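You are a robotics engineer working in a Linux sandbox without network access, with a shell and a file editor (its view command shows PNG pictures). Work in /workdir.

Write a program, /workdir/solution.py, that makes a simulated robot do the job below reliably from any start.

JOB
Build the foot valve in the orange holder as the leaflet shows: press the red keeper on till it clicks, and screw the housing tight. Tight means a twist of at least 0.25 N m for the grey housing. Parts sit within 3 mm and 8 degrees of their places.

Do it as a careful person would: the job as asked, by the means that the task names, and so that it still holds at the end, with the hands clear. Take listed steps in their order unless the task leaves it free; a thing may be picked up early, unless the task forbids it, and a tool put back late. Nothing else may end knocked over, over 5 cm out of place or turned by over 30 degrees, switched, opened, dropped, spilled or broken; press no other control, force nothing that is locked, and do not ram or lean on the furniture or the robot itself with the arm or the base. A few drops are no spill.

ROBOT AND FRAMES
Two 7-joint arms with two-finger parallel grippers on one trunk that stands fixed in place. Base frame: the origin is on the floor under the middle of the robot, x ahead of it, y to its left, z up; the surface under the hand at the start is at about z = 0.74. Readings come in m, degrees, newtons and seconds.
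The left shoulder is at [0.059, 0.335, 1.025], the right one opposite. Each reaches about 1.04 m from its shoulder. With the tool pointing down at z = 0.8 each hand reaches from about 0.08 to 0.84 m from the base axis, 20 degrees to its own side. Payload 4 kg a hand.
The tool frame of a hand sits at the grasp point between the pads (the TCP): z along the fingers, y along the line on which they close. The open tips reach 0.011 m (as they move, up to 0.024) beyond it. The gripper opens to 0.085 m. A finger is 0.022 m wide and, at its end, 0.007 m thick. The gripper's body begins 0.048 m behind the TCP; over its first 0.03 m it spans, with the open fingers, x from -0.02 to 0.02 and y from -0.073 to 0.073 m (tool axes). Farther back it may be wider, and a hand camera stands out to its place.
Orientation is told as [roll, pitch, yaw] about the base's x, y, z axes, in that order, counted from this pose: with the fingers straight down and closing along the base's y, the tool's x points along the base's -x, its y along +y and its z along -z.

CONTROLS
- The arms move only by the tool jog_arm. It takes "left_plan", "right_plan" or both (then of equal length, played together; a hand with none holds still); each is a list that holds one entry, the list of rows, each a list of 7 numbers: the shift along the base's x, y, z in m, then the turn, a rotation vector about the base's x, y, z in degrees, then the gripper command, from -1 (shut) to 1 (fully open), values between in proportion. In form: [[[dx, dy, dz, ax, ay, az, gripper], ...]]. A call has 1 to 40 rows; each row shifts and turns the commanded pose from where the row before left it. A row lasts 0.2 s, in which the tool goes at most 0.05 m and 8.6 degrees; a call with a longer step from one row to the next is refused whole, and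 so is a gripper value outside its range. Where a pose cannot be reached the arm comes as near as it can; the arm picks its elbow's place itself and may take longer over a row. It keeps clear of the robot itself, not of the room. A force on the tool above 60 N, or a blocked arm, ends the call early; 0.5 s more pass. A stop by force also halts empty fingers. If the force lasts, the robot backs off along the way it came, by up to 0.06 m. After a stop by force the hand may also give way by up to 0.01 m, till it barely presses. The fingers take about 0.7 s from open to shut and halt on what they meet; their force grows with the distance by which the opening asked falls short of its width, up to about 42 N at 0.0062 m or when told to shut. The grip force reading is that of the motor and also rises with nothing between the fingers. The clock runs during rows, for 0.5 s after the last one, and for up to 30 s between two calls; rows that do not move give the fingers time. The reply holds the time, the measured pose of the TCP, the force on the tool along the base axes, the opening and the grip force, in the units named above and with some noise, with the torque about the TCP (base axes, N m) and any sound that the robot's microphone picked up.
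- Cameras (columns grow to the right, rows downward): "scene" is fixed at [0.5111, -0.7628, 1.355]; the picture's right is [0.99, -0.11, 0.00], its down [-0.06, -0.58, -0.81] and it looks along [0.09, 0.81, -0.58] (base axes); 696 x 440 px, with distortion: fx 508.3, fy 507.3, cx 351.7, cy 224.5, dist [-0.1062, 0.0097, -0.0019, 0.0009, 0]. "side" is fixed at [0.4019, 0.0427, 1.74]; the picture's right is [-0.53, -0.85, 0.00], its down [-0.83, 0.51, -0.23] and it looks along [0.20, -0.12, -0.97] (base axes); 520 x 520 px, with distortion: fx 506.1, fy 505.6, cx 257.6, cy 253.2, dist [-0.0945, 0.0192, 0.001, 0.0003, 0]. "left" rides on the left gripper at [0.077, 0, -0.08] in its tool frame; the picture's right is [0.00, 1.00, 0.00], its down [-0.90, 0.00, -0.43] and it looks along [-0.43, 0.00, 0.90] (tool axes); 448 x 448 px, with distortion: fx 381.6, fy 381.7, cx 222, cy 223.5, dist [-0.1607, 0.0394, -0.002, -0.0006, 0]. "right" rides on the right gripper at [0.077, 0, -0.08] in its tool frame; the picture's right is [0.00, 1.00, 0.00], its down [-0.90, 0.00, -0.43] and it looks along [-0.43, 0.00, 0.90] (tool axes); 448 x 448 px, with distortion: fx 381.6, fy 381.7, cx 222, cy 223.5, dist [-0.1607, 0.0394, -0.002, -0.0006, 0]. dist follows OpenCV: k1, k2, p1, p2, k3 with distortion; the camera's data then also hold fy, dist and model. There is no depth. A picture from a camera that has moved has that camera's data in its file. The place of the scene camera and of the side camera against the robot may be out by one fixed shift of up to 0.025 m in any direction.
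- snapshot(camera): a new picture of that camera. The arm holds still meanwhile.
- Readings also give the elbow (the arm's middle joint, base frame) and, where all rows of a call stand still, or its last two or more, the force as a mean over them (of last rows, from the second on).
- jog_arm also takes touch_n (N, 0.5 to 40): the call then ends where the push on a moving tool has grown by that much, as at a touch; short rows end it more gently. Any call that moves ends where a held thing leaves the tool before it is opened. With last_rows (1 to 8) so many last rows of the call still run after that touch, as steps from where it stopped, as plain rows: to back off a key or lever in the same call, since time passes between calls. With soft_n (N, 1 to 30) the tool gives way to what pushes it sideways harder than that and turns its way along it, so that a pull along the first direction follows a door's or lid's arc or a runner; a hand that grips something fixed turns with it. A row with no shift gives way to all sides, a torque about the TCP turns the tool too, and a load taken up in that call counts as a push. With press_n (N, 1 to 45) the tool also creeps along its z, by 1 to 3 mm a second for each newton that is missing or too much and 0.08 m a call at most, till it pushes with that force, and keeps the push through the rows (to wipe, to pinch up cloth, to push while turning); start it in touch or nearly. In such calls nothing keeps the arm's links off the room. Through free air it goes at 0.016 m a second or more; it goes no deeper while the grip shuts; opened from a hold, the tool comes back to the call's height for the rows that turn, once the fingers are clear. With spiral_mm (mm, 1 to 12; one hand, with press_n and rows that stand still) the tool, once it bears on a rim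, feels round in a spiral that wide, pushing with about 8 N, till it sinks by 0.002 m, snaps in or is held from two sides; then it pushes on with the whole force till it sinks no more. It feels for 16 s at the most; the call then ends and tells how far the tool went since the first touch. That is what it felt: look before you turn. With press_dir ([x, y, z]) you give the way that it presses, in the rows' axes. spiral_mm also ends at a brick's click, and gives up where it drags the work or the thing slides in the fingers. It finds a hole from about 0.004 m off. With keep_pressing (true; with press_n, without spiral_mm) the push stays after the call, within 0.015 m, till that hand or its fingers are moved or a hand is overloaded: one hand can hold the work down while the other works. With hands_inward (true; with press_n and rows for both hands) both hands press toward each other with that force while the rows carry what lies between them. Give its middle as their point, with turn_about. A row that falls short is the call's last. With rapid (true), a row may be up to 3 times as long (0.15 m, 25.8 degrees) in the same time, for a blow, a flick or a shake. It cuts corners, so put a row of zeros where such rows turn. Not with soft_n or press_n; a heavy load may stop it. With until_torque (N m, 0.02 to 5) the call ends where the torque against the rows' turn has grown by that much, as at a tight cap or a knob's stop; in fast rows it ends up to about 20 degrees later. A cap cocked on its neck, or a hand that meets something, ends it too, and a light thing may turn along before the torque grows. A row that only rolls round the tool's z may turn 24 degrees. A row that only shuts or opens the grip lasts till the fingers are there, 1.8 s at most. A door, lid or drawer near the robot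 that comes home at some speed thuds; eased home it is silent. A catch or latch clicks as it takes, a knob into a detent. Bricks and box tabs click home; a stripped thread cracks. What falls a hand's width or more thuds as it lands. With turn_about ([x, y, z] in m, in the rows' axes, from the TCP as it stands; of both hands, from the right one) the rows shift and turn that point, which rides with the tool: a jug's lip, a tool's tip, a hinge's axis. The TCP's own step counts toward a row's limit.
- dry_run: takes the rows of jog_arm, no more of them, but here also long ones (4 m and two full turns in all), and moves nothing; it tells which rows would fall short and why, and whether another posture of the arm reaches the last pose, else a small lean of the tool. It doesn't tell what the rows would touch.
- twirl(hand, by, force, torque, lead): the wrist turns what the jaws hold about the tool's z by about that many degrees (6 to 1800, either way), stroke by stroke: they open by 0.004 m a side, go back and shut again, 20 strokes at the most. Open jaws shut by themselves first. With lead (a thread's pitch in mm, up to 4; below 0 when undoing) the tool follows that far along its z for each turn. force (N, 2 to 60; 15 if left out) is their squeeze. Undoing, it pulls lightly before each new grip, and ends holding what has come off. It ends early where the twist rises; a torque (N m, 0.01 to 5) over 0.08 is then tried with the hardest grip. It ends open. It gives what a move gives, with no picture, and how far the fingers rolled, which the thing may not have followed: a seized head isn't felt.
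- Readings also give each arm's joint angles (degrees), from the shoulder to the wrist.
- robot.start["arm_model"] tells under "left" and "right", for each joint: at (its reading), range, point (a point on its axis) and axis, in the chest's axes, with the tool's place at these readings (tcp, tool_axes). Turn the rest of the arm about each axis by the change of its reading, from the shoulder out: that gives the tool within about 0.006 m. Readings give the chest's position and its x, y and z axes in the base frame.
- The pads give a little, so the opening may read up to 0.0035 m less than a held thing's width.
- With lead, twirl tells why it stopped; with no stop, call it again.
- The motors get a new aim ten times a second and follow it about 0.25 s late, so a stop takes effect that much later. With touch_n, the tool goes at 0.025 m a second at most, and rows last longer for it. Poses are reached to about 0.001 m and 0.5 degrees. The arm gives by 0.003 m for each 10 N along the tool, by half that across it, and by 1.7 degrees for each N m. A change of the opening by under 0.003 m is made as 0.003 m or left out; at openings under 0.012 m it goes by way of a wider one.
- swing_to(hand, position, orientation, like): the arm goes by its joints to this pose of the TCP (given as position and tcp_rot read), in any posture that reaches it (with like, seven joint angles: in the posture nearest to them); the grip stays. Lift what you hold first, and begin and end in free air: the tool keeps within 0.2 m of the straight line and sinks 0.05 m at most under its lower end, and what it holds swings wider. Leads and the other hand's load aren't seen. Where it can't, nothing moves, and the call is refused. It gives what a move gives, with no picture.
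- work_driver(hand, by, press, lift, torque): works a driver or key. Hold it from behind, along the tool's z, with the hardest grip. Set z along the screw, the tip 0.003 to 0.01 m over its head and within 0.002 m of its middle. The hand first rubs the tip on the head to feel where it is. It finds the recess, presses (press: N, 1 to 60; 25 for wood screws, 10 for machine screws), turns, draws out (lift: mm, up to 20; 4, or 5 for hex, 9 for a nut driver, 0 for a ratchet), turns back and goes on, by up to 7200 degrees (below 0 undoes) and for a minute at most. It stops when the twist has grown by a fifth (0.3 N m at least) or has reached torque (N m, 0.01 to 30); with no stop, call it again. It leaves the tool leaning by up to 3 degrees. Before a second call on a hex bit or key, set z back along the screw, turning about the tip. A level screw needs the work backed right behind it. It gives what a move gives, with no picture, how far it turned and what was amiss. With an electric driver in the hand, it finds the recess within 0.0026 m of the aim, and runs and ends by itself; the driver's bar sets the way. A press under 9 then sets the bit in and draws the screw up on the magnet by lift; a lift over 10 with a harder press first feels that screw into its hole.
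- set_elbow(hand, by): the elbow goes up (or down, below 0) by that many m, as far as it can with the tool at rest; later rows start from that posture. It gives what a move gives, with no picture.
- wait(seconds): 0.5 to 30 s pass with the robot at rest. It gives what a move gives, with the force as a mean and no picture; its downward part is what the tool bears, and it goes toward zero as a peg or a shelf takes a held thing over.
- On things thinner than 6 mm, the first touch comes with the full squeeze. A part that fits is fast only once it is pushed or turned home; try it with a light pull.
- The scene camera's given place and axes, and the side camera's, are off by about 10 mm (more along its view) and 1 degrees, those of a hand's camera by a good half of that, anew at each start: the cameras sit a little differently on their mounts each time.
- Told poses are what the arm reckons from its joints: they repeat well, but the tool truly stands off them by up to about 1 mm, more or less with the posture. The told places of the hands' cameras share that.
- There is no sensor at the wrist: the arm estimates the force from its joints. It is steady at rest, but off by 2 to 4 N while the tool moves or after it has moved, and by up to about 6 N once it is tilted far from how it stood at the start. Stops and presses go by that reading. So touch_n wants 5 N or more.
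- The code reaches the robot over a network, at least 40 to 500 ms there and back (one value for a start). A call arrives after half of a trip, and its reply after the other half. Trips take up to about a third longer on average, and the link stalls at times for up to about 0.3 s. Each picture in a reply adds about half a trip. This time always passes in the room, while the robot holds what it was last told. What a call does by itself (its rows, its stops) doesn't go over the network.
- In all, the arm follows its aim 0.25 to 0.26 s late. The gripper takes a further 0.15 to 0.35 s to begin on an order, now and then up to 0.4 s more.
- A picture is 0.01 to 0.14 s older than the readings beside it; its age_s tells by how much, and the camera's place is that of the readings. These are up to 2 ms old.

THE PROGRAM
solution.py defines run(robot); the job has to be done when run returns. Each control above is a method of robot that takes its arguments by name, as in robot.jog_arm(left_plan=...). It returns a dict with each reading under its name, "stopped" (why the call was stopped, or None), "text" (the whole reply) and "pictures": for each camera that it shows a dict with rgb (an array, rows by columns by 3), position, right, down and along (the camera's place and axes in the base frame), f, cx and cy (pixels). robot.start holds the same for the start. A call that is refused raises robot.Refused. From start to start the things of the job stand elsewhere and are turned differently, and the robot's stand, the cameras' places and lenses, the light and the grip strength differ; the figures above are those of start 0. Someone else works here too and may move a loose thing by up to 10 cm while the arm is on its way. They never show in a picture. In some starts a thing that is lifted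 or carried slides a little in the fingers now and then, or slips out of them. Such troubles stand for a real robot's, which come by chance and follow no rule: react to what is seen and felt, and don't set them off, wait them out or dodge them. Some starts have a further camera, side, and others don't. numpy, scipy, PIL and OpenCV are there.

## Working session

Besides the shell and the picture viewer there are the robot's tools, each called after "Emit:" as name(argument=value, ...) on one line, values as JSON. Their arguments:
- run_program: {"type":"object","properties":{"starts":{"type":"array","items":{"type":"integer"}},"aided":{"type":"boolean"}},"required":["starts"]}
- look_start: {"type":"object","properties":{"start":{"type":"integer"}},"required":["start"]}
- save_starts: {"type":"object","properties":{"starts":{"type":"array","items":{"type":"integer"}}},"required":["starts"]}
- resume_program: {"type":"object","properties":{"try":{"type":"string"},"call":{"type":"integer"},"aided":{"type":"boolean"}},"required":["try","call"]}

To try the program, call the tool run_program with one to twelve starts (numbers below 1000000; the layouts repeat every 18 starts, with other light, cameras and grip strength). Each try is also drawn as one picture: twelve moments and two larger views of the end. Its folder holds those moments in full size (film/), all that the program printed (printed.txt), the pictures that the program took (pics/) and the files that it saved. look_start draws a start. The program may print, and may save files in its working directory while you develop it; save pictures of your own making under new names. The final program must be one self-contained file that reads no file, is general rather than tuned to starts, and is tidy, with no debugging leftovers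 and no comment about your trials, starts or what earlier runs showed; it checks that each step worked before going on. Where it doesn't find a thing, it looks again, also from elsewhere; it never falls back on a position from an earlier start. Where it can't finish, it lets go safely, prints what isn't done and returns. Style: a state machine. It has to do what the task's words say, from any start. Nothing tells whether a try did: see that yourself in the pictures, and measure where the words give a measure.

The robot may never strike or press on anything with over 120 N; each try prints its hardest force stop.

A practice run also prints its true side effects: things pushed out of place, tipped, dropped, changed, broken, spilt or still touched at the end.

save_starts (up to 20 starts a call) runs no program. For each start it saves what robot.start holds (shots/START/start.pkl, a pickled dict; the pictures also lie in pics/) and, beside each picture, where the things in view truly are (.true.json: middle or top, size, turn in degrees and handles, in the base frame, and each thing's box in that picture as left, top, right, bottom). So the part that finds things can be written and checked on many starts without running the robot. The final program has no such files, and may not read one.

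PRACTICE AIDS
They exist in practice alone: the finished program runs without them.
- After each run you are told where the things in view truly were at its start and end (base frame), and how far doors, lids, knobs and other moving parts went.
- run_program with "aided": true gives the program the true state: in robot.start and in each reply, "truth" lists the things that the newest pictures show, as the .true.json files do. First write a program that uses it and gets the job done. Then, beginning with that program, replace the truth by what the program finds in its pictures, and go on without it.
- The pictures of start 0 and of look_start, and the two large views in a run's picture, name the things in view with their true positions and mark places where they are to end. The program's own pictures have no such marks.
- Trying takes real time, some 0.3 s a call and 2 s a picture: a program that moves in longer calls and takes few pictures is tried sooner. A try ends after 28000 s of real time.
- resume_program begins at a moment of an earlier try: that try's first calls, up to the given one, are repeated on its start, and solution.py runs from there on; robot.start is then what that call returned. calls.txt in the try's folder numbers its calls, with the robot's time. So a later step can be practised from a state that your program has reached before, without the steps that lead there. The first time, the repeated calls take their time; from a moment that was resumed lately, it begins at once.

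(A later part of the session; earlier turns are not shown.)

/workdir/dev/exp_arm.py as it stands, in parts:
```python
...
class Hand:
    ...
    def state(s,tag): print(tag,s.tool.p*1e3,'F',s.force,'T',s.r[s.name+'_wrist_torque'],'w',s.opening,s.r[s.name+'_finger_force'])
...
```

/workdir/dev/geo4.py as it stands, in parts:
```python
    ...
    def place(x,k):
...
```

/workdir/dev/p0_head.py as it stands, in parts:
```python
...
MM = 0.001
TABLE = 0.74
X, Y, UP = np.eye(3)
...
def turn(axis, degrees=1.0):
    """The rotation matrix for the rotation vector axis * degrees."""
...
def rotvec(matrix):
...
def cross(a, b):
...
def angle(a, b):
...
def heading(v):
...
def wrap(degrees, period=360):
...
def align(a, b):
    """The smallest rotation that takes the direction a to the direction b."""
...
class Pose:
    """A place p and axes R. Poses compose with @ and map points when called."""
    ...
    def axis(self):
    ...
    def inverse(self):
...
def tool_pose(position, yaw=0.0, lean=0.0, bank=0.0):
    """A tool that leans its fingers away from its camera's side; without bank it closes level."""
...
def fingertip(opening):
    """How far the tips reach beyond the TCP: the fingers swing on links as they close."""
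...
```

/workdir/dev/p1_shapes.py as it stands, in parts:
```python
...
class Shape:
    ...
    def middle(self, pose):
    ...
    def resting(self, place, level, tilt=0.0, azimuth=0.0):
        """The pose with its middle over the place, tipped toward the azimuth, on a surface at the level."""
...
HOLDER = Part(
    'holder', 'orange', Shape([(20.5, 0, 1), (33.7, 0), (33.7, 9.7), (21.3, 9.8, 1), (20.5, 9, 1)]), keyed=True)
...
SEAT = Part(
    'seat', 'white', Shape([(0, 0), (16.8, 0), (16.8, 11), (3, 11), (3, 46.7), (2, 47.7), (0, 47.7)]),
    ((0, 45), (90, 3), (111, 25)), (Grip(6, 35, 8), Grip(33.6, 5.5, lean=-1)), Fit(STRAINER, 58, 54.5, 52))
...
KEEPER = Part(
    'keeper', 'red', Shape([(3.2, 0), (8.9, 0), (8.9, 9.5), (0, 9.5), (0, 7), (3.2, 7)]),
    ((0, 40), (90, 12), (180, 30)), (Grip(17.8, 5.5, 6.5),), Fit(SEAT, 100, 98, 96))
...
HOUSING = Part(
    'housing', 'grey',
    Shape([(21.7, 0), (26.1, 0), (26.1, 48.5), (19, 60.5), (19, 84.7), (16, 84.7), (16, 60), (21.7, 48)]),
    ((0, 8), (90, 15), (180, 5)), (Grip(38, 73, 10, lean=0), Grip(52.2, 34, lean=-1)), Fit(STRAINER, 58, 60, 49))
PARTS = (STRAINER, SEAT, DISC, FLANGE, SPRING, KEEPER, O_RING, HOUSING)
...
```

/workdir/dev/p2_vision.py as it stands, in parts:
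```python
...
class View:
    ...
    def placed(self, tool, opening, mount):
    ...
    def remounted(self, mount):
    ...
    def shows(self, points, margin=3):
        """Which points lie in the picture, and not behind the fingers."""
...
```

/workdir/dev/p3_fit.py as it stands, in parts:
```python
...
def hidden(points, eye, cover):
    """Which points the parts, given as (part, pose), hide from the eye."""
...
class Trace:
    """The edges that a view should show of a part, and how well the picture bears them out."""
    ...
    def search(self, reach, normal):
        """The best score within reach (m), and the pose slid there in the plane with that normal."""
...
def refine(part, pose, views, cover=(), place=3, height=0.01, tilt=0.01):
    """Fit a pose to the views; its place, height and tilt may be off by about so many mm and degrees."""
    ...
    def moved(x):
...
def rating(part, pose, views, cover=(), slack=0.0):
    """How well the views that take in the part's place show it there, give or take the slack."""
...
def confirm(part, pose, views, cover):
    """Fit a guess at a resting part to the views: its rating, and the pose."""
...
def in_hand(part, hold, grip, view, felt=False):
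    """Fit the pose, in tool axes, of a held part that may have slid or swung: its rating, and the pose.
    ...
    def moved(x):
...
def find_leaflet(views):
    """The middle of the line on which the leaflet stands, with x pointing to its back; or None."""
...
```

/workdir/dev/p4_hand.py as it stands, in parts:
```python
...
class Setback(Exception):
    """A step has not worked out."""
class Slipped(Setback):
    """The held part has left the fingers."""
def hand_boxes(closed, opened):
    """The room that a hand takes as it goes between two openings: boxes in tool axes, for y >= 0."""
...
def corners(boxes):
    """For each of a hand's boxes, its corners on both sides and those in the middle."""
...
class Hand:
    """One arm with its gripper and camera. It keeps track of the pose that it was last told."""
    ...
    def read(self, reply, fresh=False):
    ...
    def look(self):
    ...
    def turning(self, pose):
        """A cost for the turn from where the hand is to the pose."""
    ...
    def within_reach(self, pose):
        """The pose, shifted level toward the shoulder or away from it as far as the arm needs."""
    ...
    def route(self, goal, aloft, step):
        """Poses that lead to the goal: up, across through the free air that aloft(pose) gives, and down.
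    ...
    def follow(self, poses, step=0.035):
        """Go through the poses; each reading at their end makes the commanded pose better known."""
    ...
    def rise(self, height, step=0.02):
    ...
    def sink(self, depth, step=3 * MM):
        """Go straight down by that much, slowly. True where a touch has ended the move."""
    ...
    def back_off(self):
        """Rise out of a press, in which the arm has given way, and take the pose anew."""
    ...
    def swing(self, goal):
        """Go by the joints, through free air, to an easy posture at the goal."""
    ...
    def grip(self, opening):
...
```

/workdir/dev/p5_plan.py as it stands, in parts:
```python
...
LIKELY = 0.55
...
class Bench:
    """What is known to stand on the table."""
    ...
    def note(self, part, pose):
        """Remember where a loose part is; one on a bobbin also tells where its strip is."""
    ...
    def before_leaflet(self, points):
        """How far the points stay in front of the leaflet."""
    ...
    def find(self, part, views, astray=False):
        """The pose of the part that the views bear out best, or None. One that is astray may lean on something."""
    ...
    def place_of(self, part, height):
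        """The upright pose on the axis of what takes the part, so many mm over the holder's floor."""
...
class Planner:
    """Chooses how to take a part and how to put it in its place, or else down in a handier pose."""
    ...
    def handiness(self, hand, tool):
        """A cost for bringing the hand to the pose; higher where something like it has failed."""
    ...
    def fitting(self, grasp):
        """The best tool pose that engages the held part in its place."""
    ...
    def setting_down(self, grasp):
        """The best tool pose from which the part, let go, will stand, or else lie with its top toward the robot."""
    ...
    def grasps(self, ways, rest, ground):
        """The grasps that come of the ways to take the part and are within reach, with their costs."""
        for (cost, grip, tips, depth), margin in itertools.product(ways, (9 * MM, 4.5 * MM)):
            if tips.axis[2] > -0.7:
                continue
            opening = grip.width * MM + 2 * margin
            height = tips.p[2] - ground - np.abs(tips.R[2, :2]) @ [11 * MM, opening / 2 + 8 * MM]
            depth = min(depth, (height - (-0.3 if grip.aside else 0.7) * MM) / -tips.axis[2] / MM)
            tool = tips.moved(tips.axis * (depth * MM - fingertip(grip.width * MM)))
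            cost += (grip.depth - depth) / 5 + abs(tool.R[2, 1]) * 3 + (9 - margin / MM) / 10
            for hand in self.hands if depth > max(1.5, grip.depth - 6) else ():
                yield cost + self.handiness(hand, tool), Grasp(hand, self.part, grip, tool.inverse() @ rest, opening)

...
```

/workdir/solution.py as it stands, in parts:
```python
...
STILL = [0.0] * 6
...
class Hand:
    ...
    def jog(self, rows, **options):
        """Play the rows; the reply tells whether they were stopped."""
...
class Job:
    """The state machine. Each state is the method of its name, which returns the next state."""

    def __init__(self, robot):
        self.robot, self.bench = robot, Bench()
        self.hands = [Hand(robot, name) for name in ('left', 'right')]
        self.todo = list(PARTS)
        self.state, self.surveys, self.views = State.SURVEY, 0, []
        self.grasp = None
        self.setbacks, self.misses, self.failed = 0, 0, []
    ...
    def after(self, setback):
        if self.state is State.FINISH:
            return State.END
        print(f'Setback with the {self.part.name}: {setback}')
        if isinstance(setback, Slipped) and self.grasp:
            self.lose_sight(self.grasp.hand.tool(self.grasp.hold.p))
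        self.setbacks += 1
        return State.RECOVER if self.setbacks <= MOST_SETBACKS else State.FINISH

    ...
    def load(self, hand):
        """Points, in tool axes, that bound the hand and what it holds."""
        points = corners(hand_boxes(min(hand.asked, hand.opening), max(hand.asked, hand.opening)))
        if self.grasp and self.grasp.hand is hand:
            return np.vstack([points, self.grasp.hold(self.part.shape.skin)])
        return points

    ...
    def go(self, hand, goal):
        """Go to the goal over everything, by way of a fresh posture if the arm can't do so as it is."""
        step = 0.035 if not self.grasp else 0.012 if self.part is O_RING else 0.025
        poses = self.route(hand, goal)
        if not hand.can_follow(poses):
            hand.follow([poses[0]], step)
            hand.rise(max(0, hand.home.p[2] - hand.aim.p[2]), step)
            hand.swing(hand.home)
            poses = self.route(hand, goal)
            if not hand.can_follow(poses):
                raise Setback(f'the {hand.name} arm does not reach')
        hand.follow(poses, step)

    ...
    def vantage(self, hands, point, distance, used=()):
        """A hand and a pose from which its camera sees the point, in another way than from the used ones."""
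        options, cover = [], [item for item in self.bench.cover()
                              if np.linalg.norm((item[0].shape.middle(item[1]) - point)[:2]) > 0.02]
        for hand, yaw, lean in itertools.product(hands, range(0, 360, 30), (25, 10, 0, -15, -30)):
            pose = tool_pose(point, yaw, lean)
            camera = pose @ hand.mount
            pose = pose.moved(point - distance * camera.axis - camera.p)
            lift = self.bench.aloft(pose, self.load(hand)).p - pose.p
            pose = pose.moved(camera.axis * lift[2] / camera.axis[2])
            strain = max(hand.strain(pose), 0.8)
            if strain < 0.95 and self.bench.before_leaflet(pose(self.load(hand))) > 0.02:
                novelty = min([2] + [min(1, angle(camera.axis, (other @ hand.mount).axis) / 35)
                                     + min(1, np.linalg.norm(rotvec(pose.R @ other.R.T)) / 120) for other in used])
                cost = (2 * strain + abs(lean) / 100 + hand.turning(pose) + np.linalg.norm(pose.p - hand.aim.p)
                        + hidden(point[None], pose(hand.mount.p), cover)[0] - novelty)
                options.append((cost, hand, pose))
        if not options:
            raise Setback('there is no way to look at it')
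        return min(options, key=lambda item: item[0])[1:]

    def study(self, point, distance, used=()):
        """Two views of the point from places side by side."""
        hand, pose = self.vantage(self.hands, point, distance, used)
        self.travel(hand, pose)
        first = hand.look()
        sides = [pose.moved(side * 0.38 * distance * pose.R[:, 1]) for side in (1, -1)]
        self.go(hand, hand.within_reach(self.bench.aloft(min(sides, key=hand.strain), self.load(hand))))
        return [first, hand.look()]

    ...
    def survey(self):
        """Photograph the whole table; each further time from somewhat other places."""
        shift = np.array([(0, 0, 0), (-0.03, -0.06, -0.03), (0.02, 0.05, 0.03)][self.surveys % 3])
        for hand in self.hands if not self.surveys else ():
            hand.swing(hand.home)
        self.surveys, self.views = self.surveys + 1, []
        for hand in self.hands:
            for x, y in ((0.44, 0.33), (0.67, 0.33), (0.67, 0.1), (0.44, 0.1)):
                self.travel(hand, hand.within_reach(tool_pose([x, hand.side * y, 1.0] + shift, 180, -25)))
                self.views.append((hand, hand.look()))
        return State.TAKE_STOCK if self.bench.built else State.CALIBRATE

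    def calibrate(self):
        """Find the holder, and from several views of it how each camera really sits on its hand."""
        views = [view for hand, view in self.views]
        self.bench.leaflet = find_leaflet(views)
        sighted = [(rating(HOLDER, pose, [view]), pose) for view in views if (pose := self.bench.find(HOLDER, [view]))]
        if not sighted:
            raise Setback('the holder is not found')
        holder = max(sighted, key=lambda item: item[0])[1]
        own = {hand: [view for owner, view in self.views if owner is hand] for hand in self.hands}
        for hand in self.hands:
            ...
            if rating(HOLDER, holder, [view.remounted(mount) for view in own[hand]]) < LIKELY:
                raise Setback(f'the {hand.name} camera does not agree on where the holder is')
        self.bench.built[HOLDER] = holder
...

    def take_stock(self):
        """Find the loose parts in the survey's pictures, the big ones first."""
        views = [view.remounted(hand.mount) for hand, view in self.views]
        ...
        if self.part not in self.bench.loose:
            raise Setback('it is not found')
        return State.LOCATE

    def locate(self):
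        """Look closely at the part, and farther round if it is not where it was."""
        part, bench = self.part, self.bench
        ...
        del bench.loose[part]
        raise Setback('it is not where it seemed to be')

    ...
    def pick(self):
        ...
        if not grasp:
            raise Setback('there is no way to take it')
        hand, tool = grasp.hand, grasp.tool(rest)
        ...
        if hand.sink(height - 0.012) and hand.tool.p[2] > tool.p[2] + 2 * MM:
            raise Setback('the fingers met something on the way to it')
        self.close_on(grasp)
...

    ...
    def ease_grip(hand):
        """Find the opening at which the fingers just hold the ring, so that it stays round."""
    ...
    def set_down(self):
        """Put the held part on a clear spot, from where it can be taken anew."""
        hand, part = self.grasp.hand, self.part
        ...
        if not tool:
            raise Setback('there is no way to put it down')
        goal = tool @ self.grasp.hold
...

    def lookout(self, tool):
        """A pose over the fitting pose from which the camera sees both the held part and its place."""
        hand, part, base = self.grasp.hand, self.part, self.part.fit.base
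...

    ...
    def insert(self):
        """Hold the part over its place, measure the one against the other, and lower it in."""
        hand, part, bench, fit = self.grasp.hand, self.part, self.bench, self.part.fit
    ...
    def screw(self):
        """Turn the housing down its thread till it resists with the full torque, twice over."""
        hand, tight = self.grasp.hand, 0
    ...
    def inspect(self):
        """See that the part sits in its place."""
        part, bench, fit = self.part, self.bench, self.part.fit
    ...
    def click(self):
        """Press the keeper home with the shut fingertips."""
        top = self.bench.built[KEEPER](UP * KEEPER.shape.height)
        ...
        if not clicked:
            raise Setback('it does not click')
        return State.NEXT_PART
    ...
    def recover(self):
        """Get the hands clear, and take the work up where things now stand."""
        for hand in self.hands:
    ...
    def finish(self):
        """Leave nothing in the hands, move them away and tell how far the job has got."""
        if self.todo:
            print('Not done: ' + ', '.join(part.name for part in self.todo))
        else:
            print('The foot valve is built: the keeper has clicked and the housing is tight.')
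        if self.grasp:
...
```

```bash
cd /workdir && python - <<'EOF'
s=open('dev/p5_plan.py').read()
s=s.replace("""            cost += (grip.depth - depth) / 5 + abs(tool.R[2, 1]) * 3 + (9 - margin / MM) / 10
""","""            overhang = math.hypot(*(tips.p - self.part.shape.middle(rest))[:2])
            cost += (grip.depth - depth) / 5 + abs(tool.R[2, 1]) * 3 + (9 - margin / MM) / 10 + overhang / 0.015
""")
if not s.endswith('\n\n\n'): s=s.rstrip('\n')+'\n\n\n'
open('dev/p5_plan.py','w').write(s)
EOF
cat > dev/p6_job.py <<'EOF'
# ---------------------------------------------------------------- the job

SQUEEZE = 4.5 * MM                # how far under a part's width the fingers are told to go
PRESSES = (28, 38, 45)            # N on the keeper, till it clicks
TORQUE, THREAD_PITCH = 0.4, 2.0
PROBES = ((0, 0), (0, 0), (1, 0), (-1, 0), (0, 1), (0, -1), (2, 0), (-2, 0))
PATIENCE = 20                     # setbacks and changes of grip that one part may take


class State(Enum):
    SURVEY = auto()
    CALIBRATE = auto()
    TAKE_STOCK = auto()
    LOCATE = auto()
    PICK = auto()
    SET_DOWN = auto()
    INSERT = auto()
    SCREW = auto()
    INSPECT = auto()
    CLICK = auto()
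    NEXT_PART = auto()
    RECOVER = auto()
    FINISH = auto()
    END = auto()


class Job:
    """The state machine. Each state is the method of its name, which returns the next state."""

    def __init__(self, robot):
        self.robot, self.bench = robot, Bench()
        self.hands = [Hand(robot, name) for name in ('left', 'right')]
        self.todo, self.state = list(PARTS), State.SURVEY
        self.surveys, self.views = 0, []
        self.grasp, self.trying, self.failed = None, None, []
        self.detours, self.misses, self.tight = 0, 0, False

    @property
    def part(self):
        return self.todo[0]

    def run(self):
        while self.state is not State.END:
            self.trying = None
            try:
                self.state = getattr(self, self.state.name.lower())()
            except (Setback, self.robot.Refused) as setback:
                self.state = self.after(setback)
            if self.detours > PATIENCE and self.state is not State.END:
                self.state = State.FINISH

    def after(self, setback):
        print(f'Setback with the {self.part.name}: {setback}')
        if isinstance(setback, Slipped) and self.grasp:
            self.lose_sight(self.part.shape.middle(self.grasp.hand.tool @ self.grasp.hold))
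        elif self.trying:
            self.failed.append(self.trying)
        self.detours += 1
        return State.RECOVER

    def planner(self):
        return Planner(self.bench, self.hands, self.part, self.failed)

    # ------------------------------------------------------------ moving and looking

    def carries(self, hand):
        return self.grasp is not None and self.grasp.hand is hand

    def load(self, hand):
        """Points, in tool axes, that bound the hand and what it holds."""
        points = corners(hand_boxes(min(hand.asked, hand.opening), max(hand.asked, hand.opening))).reshape(-1, 3)
        return np.vstack([points, self.grasp.hold(self.part.shape.skin)]) if self.carries(hand) else points

    def aloft(self, hand, pose):
        return self.bench.aloft(pose, self.load(hand), low=self.carries(hand))

    def lift_clear(self, hand):
        clear = self.aloft(hand, hand.aim)
        hand.rise(0.015, 5 * MM)
        hand.rise(max(0, clear.p[2] - hand.aim.p[2]), 0.012)

    def go(self, hand, goal):
        """Go to the goal over everything, by way of a fresh posture if the arm can't do so as it is."""
        step = 0.035 if not self.carries(hand) else 0.012 if self.grasp.grip.light else 0.025
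        aloft = functools.partial(self.aloft, hand)
        poses = hand.route(goal, aloft, step)
        hindrance = hand.hindrance(poses)
        if hindrance and ('another posture' in hindrance or not self.carries(hand)):
            hand.follow(poses[:1], step)
            hand.rise(max(0, hand.home.p[2] - hand.aim.p[2]), step)
            hand.swing(hand.home)
            poses = hand.route(goal, aloft, step)
            hindrance = hand.hindrance(poses)
        if hindrance:
            raise Setback(f'the {hand.name} arm does not reach')
        hand.follow(poses, step)

    def travel(self, hand, goal):
        for other in self.hands:
            if other is not hand and np.linalg.norm(other.aim.p - other.home.p) > 0.02:
                self.go(other, other.home)
        self.go(hand, goal)

    def vantage(self, hands, point, distance, used=()):
        """A hand and a pose from which its camera sees the point, in another way than from the used ones."""
        options, cover = [], [item for item in self.bench.cover()
                              if np.linalg.norm((item[0].shape.middle(item[1]) - point)[:2]) > 0.02]
        for hand, yaw, lean in itertools.product(hands, range(0, 360, 30), (25, 10, 0, -15, -30)):
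            pose = tool_pose(point, yaw, lean)
            camera = pose @ hand.mount
            pose = pose.moved(point - distance * camera.axis - camera.p)
            lift = self.aloft(hand, pose).p - pose.p
            pose = pose.moved(camera.axis * lift[2] / camera.axis[2])
            strain = max(hand.strain(pose), 0.8)
            if strain < 0.95 and self.bench.before_leaflet(pose(self.load(hand))) > 0.02:
                novelty = min([2] + [min(1, angle(camera.axis, (other @ hand.mount).axis) / 35)
                                     + min(1, np.linalg.norm(rotvec(pose.R @ other.R.T)) / 120) for other in used])
                cost = (2 * strain + abs(lean) / 100 + hand.turning(pose) + np.linalg.norm(pose.p - hand.aim.p)
                        + hidden(point[None], pose(hand.mount.p), cover)[0] - novelty
                        + hand.misgivings(pose, self.failed))
                options.append((cost, hand, pose))
        if not options:
            raise Setback('there is no way to look at it')
        return min(options, key=lambda item: item[0])[1:]

    def study(self, point, distance, used=()):
        """Two views of the point from places side by side."""
        hand, pose = self.trying = self.vantage(self.hands, point, distance, used)
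        self.travel(hand, pose)
        first = hand.look()
        sides = [pose.moved(side * 0.38 * distance * pose.R[:, 1]) for side in (1, -1)]
        self.go(hand, hand.within_reach(self.aloft(hand, min(sides, key=hand.strain))))
        self.trying = None
        return [first, hand.look()]

    def lose_sight(self, place):
        """The part has fallen at about the place; over the valve, it may have fallen where it belongs."""
        part, bench, self.grasp = self.part, self.bench, None
        home = bench.place_of(part, part.fit.home)
        bench.refuted.clear()
        if np.linalg.norm((place - home.p)[:2]) < 8 * MM:
            bench.built[part] = home
        else:
            bench.loose[part] = part.shape.resting(place, TABLE)

    def check_hold(self, view, felt=False):
        """See how the part sits between the fingers. False where it is only felt there."""
        grasp = self.grasp
        pinched = grasp.hand.opening > grasp.hand.asked + 1.5 * MM
        score, hold = in_hand(self.part, grasp.hold, grasp.grip, view, felt)
        if not pinched and (score < LIKELY or not grasp.grip.light):
            raise Slipped('it is not between the fingers')
        if score >= LIKELY:
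            self.grasp = grasp._replace(hold=hold)
        return score > 0.7 * LIKELY

    def let_go(self):
        grasp, self.grasp = self.grasp, None
        grasp.hand.grip(max(grasp.opening, grasp.hand.opening + 8 * MM))
        self.lift_clear(grasp.hand)

    # ------------------------------------------------------------ getting to know the bench

    def survey(self):
        """Photograph the whole table; each further time from somewhat other places."""
        shift = np.array([(0, 0, 0), (-0.03, -0.06, -0.03), (0.02, 0.05, 0.03)][self.surveys % 3])
        for hand in self.hands if not self.surveys else ():
            hand.swing(hand.home)
        self.surveys, self.views = self.surveys + 1, []
        for hand in self.hands:
            for x, y in ((0.44, 0.33), (0.67, 0.33), (0.67, 0.1), (0.44, 0.1)):
                self.travel(hand, hand.within_reach(tool_pose([x, hand.side * y, 1.0] + shift, 180, -25)))
                self.views.append((hand, hand.look()))
        return State.TAKE_STOCK if self.bench.built else State.CALIBRATE

    def calibrate(self):
        """Find the holder, and from several views of it how each camera really sits on its hand."""
        views = [view for hand, view in self.views]
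        self.bench.leaflet = find_leaflet(views)
        sighted = [(rating(HOLDER, pose, [view]), pose) for view in views if (pose := self.bench.find(HOLDER, [view]))]
        if not sighted:
            raise Setback('the holder is not found')
        holder = max(sighted, key=lambda item: item[0])[1]
        own = {hand: [view for owner, view in self.views if owner is hand] for hand in self.hands}
        for hand in self.hands:
            used = []
            for distance in (0.19, 0.19, 0.26, 0.19, 0.26):
                self.trying = self.vantage([hand], holder.p, distance, used)
                used.append(self.trying[1])
                self.travel(hand, used[-1])
                own[hand].append(hand.look())
        holder, mounts = calibrate(holder, list(own.values()))
        for hand, mount in zip(self.hands, mounts):
            hand.mount = mount
            if rating(HOLDER, holder, [view.remounted(mount) for view in own[hand]]) < LIKELY:
                raise Setback(f'the {hand.name} camera does not agree on where the holder is')
        self.bench.built[HOLDER] = holder
        return State.TAKE_STOCK

    def take_stock(self):
        """Find the loose parts in the survey's pictures, the big ones first."""
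        views = [view.remounted(hand.mount) for hand, view in self.views]
        self.bench.loose.clear()
        for part in sorted(self.todo, key=lambda part: -part.shape.bulk):
            if pose := self.bench.find(part, views):
                self.bench.note(part, pose)
        if self.part not in self.bench.loose:
            self.bench.refuted.clear()
            raise Setback('it is not found')
        return State.LOCATE

    def locate(self):
        """Look closely at the part, and farther round if it is not where it was."""
        part, bench = self.part, self.bench
        if part not in bench.loose:
            return State.SURVEY
        point, used = part.shape.middle(bench.loose[part]), []
        for distance in (0.21, 0.3, 0.21, 0.21):
            views = self.study(point, distance, used)
            pose = bench.find(part, views, astray=self.detours > 0)
            if not pose and distance > 0.21:
                break
            used = [] if pose else [views[0].tool]
            if pose:
                bench.note(part, pose)
                point, former = part.shape.middle(pose), point
                if distance == 0.21 and np.linalg.norm(point - former) < 0.02:
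                    return State.PICK
        bench.refuted.append((part, point))
        del bench.loose[part]
        raise Setback('it is not where it seemed to be')

    # ------------------------------------------------------------ handling a part

    def pick(self):
        """Go over the part, see that it is still there, and take it."""
        part, bench = self.part, self.bench
        rest, grasp = bench.loose[part], self.planner().pick()
        if not grasp:
            raise Setback('there is no way to take it')
        hand, tool = self.trying = grasp.hand, grasp.tool(rest)
        hand.grip(grasp.opening)
        height = rest(part.shape.skin)[:, 2].max() + 0.02 - tool(self.load(hand))[:, 2].min()
        self.travel(hand, hand.within_reach(tool.moved(UP * height)))
        view, cover = hand.look(), bench.cover(part)
        score, seen = confirm(part, Trace(view, part, rest, cover).search(2 * MM, UP)[1], [view], cover)
        if score < 0.8 * LIKELY or np.linalg.norm(part.shape.middle(seen) - part.shape.middle(rest)) > 5 * MM:
            raise Setback('it is not where it was')
        rest = seen if angle(seen.axis, rest.axis) < 20 else rest
        tool = grasp.tool(rest)
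        hand.follow([tool.moved(UP * (height - 0.012))], 0.01)
        hand.sink(height - 0.012)
        if hand.tool.p[2] > tool.p[2] + 2 * MM:
            raise Setback('the fingers met something on the way to it')
        self.close_on(grasp)
        hold = hand.tool.inverse() @ rest
        self.grasp = grasp._replace(hold=hold.moved(Y * (grasp.hold.p[1] - hold.p[1])))
        del bench.loose[part]
        if part is HOUSING and bench.on_valve(part, rest):
            hand.twirl(-1800, lead=-THREAD_PITCH)
            self.close_on(grasp)
        self.lift_clear(hand)
        self.misses, self.tight = 0, False
        return State.INSERT if self.check_hold(hand.look()) else State.SET_DOWN

    def close_on(self, grasp):
        hand, width = grasp.hand, grasp.grip.width * MM
        if grasp.grip.light:
            hand.grip(width - 3.5 * MM)
            held = hand.ease_grip()
        elif grasp.grip in self.part.grips:
            hand.grip(width - SQUEEZE)
            held = -3 * MM < hand.opening - width < 2 * MM
        else:
            hand.grip(0)
            held = hand.opening > 2.5 * MM
        if not held:
            hand.grip(grasp.opening)
            raise Setback('the fingers get no hold on it')

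    def set_down(self):
        """Put the held part on a clear spot, from where it can be taken anew."""
        hand, part = self.grasp.hand, self.part
        tool = self.planner().setting_down(self.grasp)[1]
        if not tool:
            raise Setback('there is no way to put it down')
        self.trying, bottom = (hand, tool), tool(self.load(hand))[:, 2].min()
        self.travel(hand, tool.moved(0.03 * UP))
        margin = 6 * MM if self.check_hold(hand.look()) else 0.025
        held = tool @ self.grasp.hold
        if angle(held.axis, UP) < 10:
            tool = self.grasp.tool(Pose(held.p, align(held.axis, UP) @ held.R))
        tool = tool.moved(UP * (bottom - tool(self.load(hand))[:, 2].min()))
        hand.follow([tool.moved(UP * margin)], 0.01)
        hand.sink(margin + 4 * MM, step=2 * MM)
        self.lose_sight_of_set_down = None
        self.bench.loose[part] = hand.tool @ self.grasp.hold
        self.bench.refuted.clear()
        self.detours += 1
        self.let_go()
        return State.LOCATE

    def lookout(self, tool):
        """A pose over the fitting pose from which the camera sees both the held part and its place."""
        hand, part, base = self.grasp.hand, self.part, self.part.fit.base
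        points = self.bench.built[base](base.shape.skin)
        points = points[points[:, 2] > points[:, 2].max() - 8 * MM]
        tool = tool.moved(UP * (self.aloft(hand, tool).p[2] - tool.p[2]))
        across = tool.R[:, 1]
        poses = [hand.within_reach(tool.moved(ahead * cross(UP, across) + aside * across))
                 for ahead, aside in itertools.product((0, -0.015, -0.03, -0.045, 0.03), (0, 0.03, -0.03))]

        def merit(pose):
            view = self.views[0][1].placed(pose, hand.opening, hand.mount)
            seen = view.shows(points) & ~hidden(points, view.camera.p, [(part, pose @ self.grasp.hold)])
            return seen.mean() - 4 * np.linalg.norm(pose.p - tool.p)

        return max(poses, key=merit)

    def aim(self, view):
        """The tool pose at which the held part meets its place, by a picture that shows them both."""
        hand, part, bench, fit = self.grasp.hand, self.part, self.bench, self.part.fit
        held, known = hand.tool @ self.grasp.hold, bench.built[fit.base]
        base = refine(fit.base, known, [view], bench.cover(fit.base) + [(part, held)], place=1.5,
                      tilt=1 if fit.base is SEAT else 0.01)
        entry = base @ known.inverse() @ bench.place_of(part, fit.entry)
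        axes = align(held.axis, UP) @ held.R
        if part.keyed:
            axes = turn(UP, wrap(heading(entry.R[:, 0]) - heading(axes[:, 0]), 60)) @ axes
        ahead, aside = np.array(PROBES[self.misses]) * MM
        across = hand.tool.R[:, 1]
        return self.grasp.tool(Pose(entry.p + ahead * cross(UP, across) + aside * across, axes))

    def insert(self):
        """Hold the part over its place, measure the one against the other, and lower it in."""
        hand, part, bench, fit = self.grasp.hand, self.part, self.bench, self.part.fit
        tool = self.planner().fitting(self.grasp)[1]
        if not tool or self.misses == len(PROBES):
            return State.SET_DOWN
        self.trying = hand, tool
        self.travel(hand, self.lookout(tool))
        view = hand.look()
        if not self.check_hold(view, felt=self.misses > 0):
            return State.SET_DOWN
        tool = self.aim(view)
        over = tool.moved(UP * (hand.aim.p[2] - tool.p[2]))
        start = max(5 * MM, 3 * MM + (tool @ self.grasp.hold).p[2] - tool(self.load(hand))[:, 2].min())
        hand.follow([hand.within_reach(over), tool.moved(UP * start)], 0.01)
        if not hand.sink(start + 4 * MM, step=MM):
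            hand.sink((fit.entry - fit.home - 1) * MM, step=2 * MM)
        held = hand.tool @ self.grasp.hold
        if held.p[2] > bench.place_of(part, fit.engaged).p[2]:
            error = bench.place_of(part, fit.entry - 0.8).p[2] - held.p[2]
            if abs(error) < 2.5 * MM:
                self.grasp = self.grasp._replace(hold=hand.tool.inverse() @ held.moved(UP * error / 2))
            self.misses += 1
            self.lift_clear(hand)
            return State.INSERT
        bench.built[part] = bench.place_of(part, fit.home)
        if part is HOUSING:
            return State.SCREW
        self.let_go()
        return State.INSPECT

    def screw(self):
        """Turn the housing down its thread till it resists with the full torque, twice over."""
        grasp, self.grasp, stops = self.grasp, None, 0
        for _ in range(6):
            stops = stops + 1 if grasp.hand.twirl(1080, lead=THREAD_PITCH, torque=TORQUE) else 0
            self.tight = stops == 2
            if self.tight:
                break
        grasp.hand.grip(grasp.opening)
        self.lift_clear(grasp.hand)
        return State.INSPECT

    def inspect(self):
        """See that the part sits in its place."""
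        part, bench, fit = self.part, self.bench, self.part.fit
        home, cover = bench.place_of(part, fit.home), bench.cover(part)
        views = self.study(part.shape.middle(home), 0.19)
        guess = max((bench.place_of(part, height) for height in np.arange(fit.home, fit.entry + 2, 2)),
                    key=lambda pose: rating(part, pose, views, cover, MM))
        pose = refine(part, guess, views, cover, place=1, height=1.5, tilt=3)
        off = part.shape.middle(pose) - part.shape.middle(home)
        if (rating(part, pose, views, cover) < SURE or np.abs(off).max() > 2.9 * MM or angle(pose.axis, UP) > 7
                or (part is HOUSING and not self.tight)):
            del bench.built[part]
            bench.loose[part] = pose
            raise Setback('it is not fast in its place')
        bench.built[part] = Pose([*part.shape.middle(pose)[:2], home.p[2]], align(pose.axis, UP) @ pose.R)
        return State.CLICK if part is KEEPER else State.NEXT_PART

    def click(self):
        """Press the keeper home with the shut fingertips."""
        top = self.bench.built[KEEPER](UP * KEEPER.shape.height)
        tools = [tool_pose(top + UP * fingertip(0), yaw) for yaw in range(0, 360, 30)]
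        hand, tool = self.trying = min(itertools.product(self.hands, tools), key=lambda item: (
            self.handiness(*item) + item[0].strain(item[1])))
        hand.grip(0)
        self.travel(hand, tool.moved(8 * MM * UP))
        hand.sink(0.014, step=2 * MM)
        for force in PRESSES:
            hand.jog([STILL] * 8, press_n=force)
            if clicked := any('snap' in each.heard for each in self.hands):
                break
        hand.back_off()
        self.lift_clear(hand)
        if not clicked:
            raise Setback('it does not click')
        return State.NEXT_PART

    def next_part(self):
        self.todo.pop(0)
        self.detours, self.failed = 0, []
        self.bench.refuted.clear()
        for hand in self.hands:
            hand.heard = ''
        return State.LOCATE if self.todo else State.FINISH

    # ------------------------------------------------------------ trouble, and the end

    def recover(self):
        """Get the hands clear, and take the work up where things now stand."""
        for hand in self.hands:
            if self.aloft(hand, hand.aim).p[2] > hand.aim.p[2] + 5 * MM:
                self.lift_clear(hand)
        if self.grasp:
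            return State.INSERT if self.check_hold(self.grasp.hand.look()) and self.detours % 2 else State.SET_DOWN
        return State.INSPECT if self.part in self.bench.built else State.LOCATE

    def finish(self):
        """Leave nothing in the hands, move them away and tell how far the job has got."""
        steps = [self.set_down] if self.grasp else []
        for step in steps + [functools.partial(self.go, hand, hand.home) for hand in self.hands]:
            try:
                step()
            except (Setback, self.robot.Refused) as setback:
                print(f'Setback while clearing away: {setback}')
        if self.todo:
            print('Not done: ' + ', '.join(part.name for part in self.todo))
        else:
            print('The foot valve is built: the keeper has clicked and the housing is tight.')
        return State.END


def run(robot):
    Job(robot).run()
EOF
```

```text
(no output)
```

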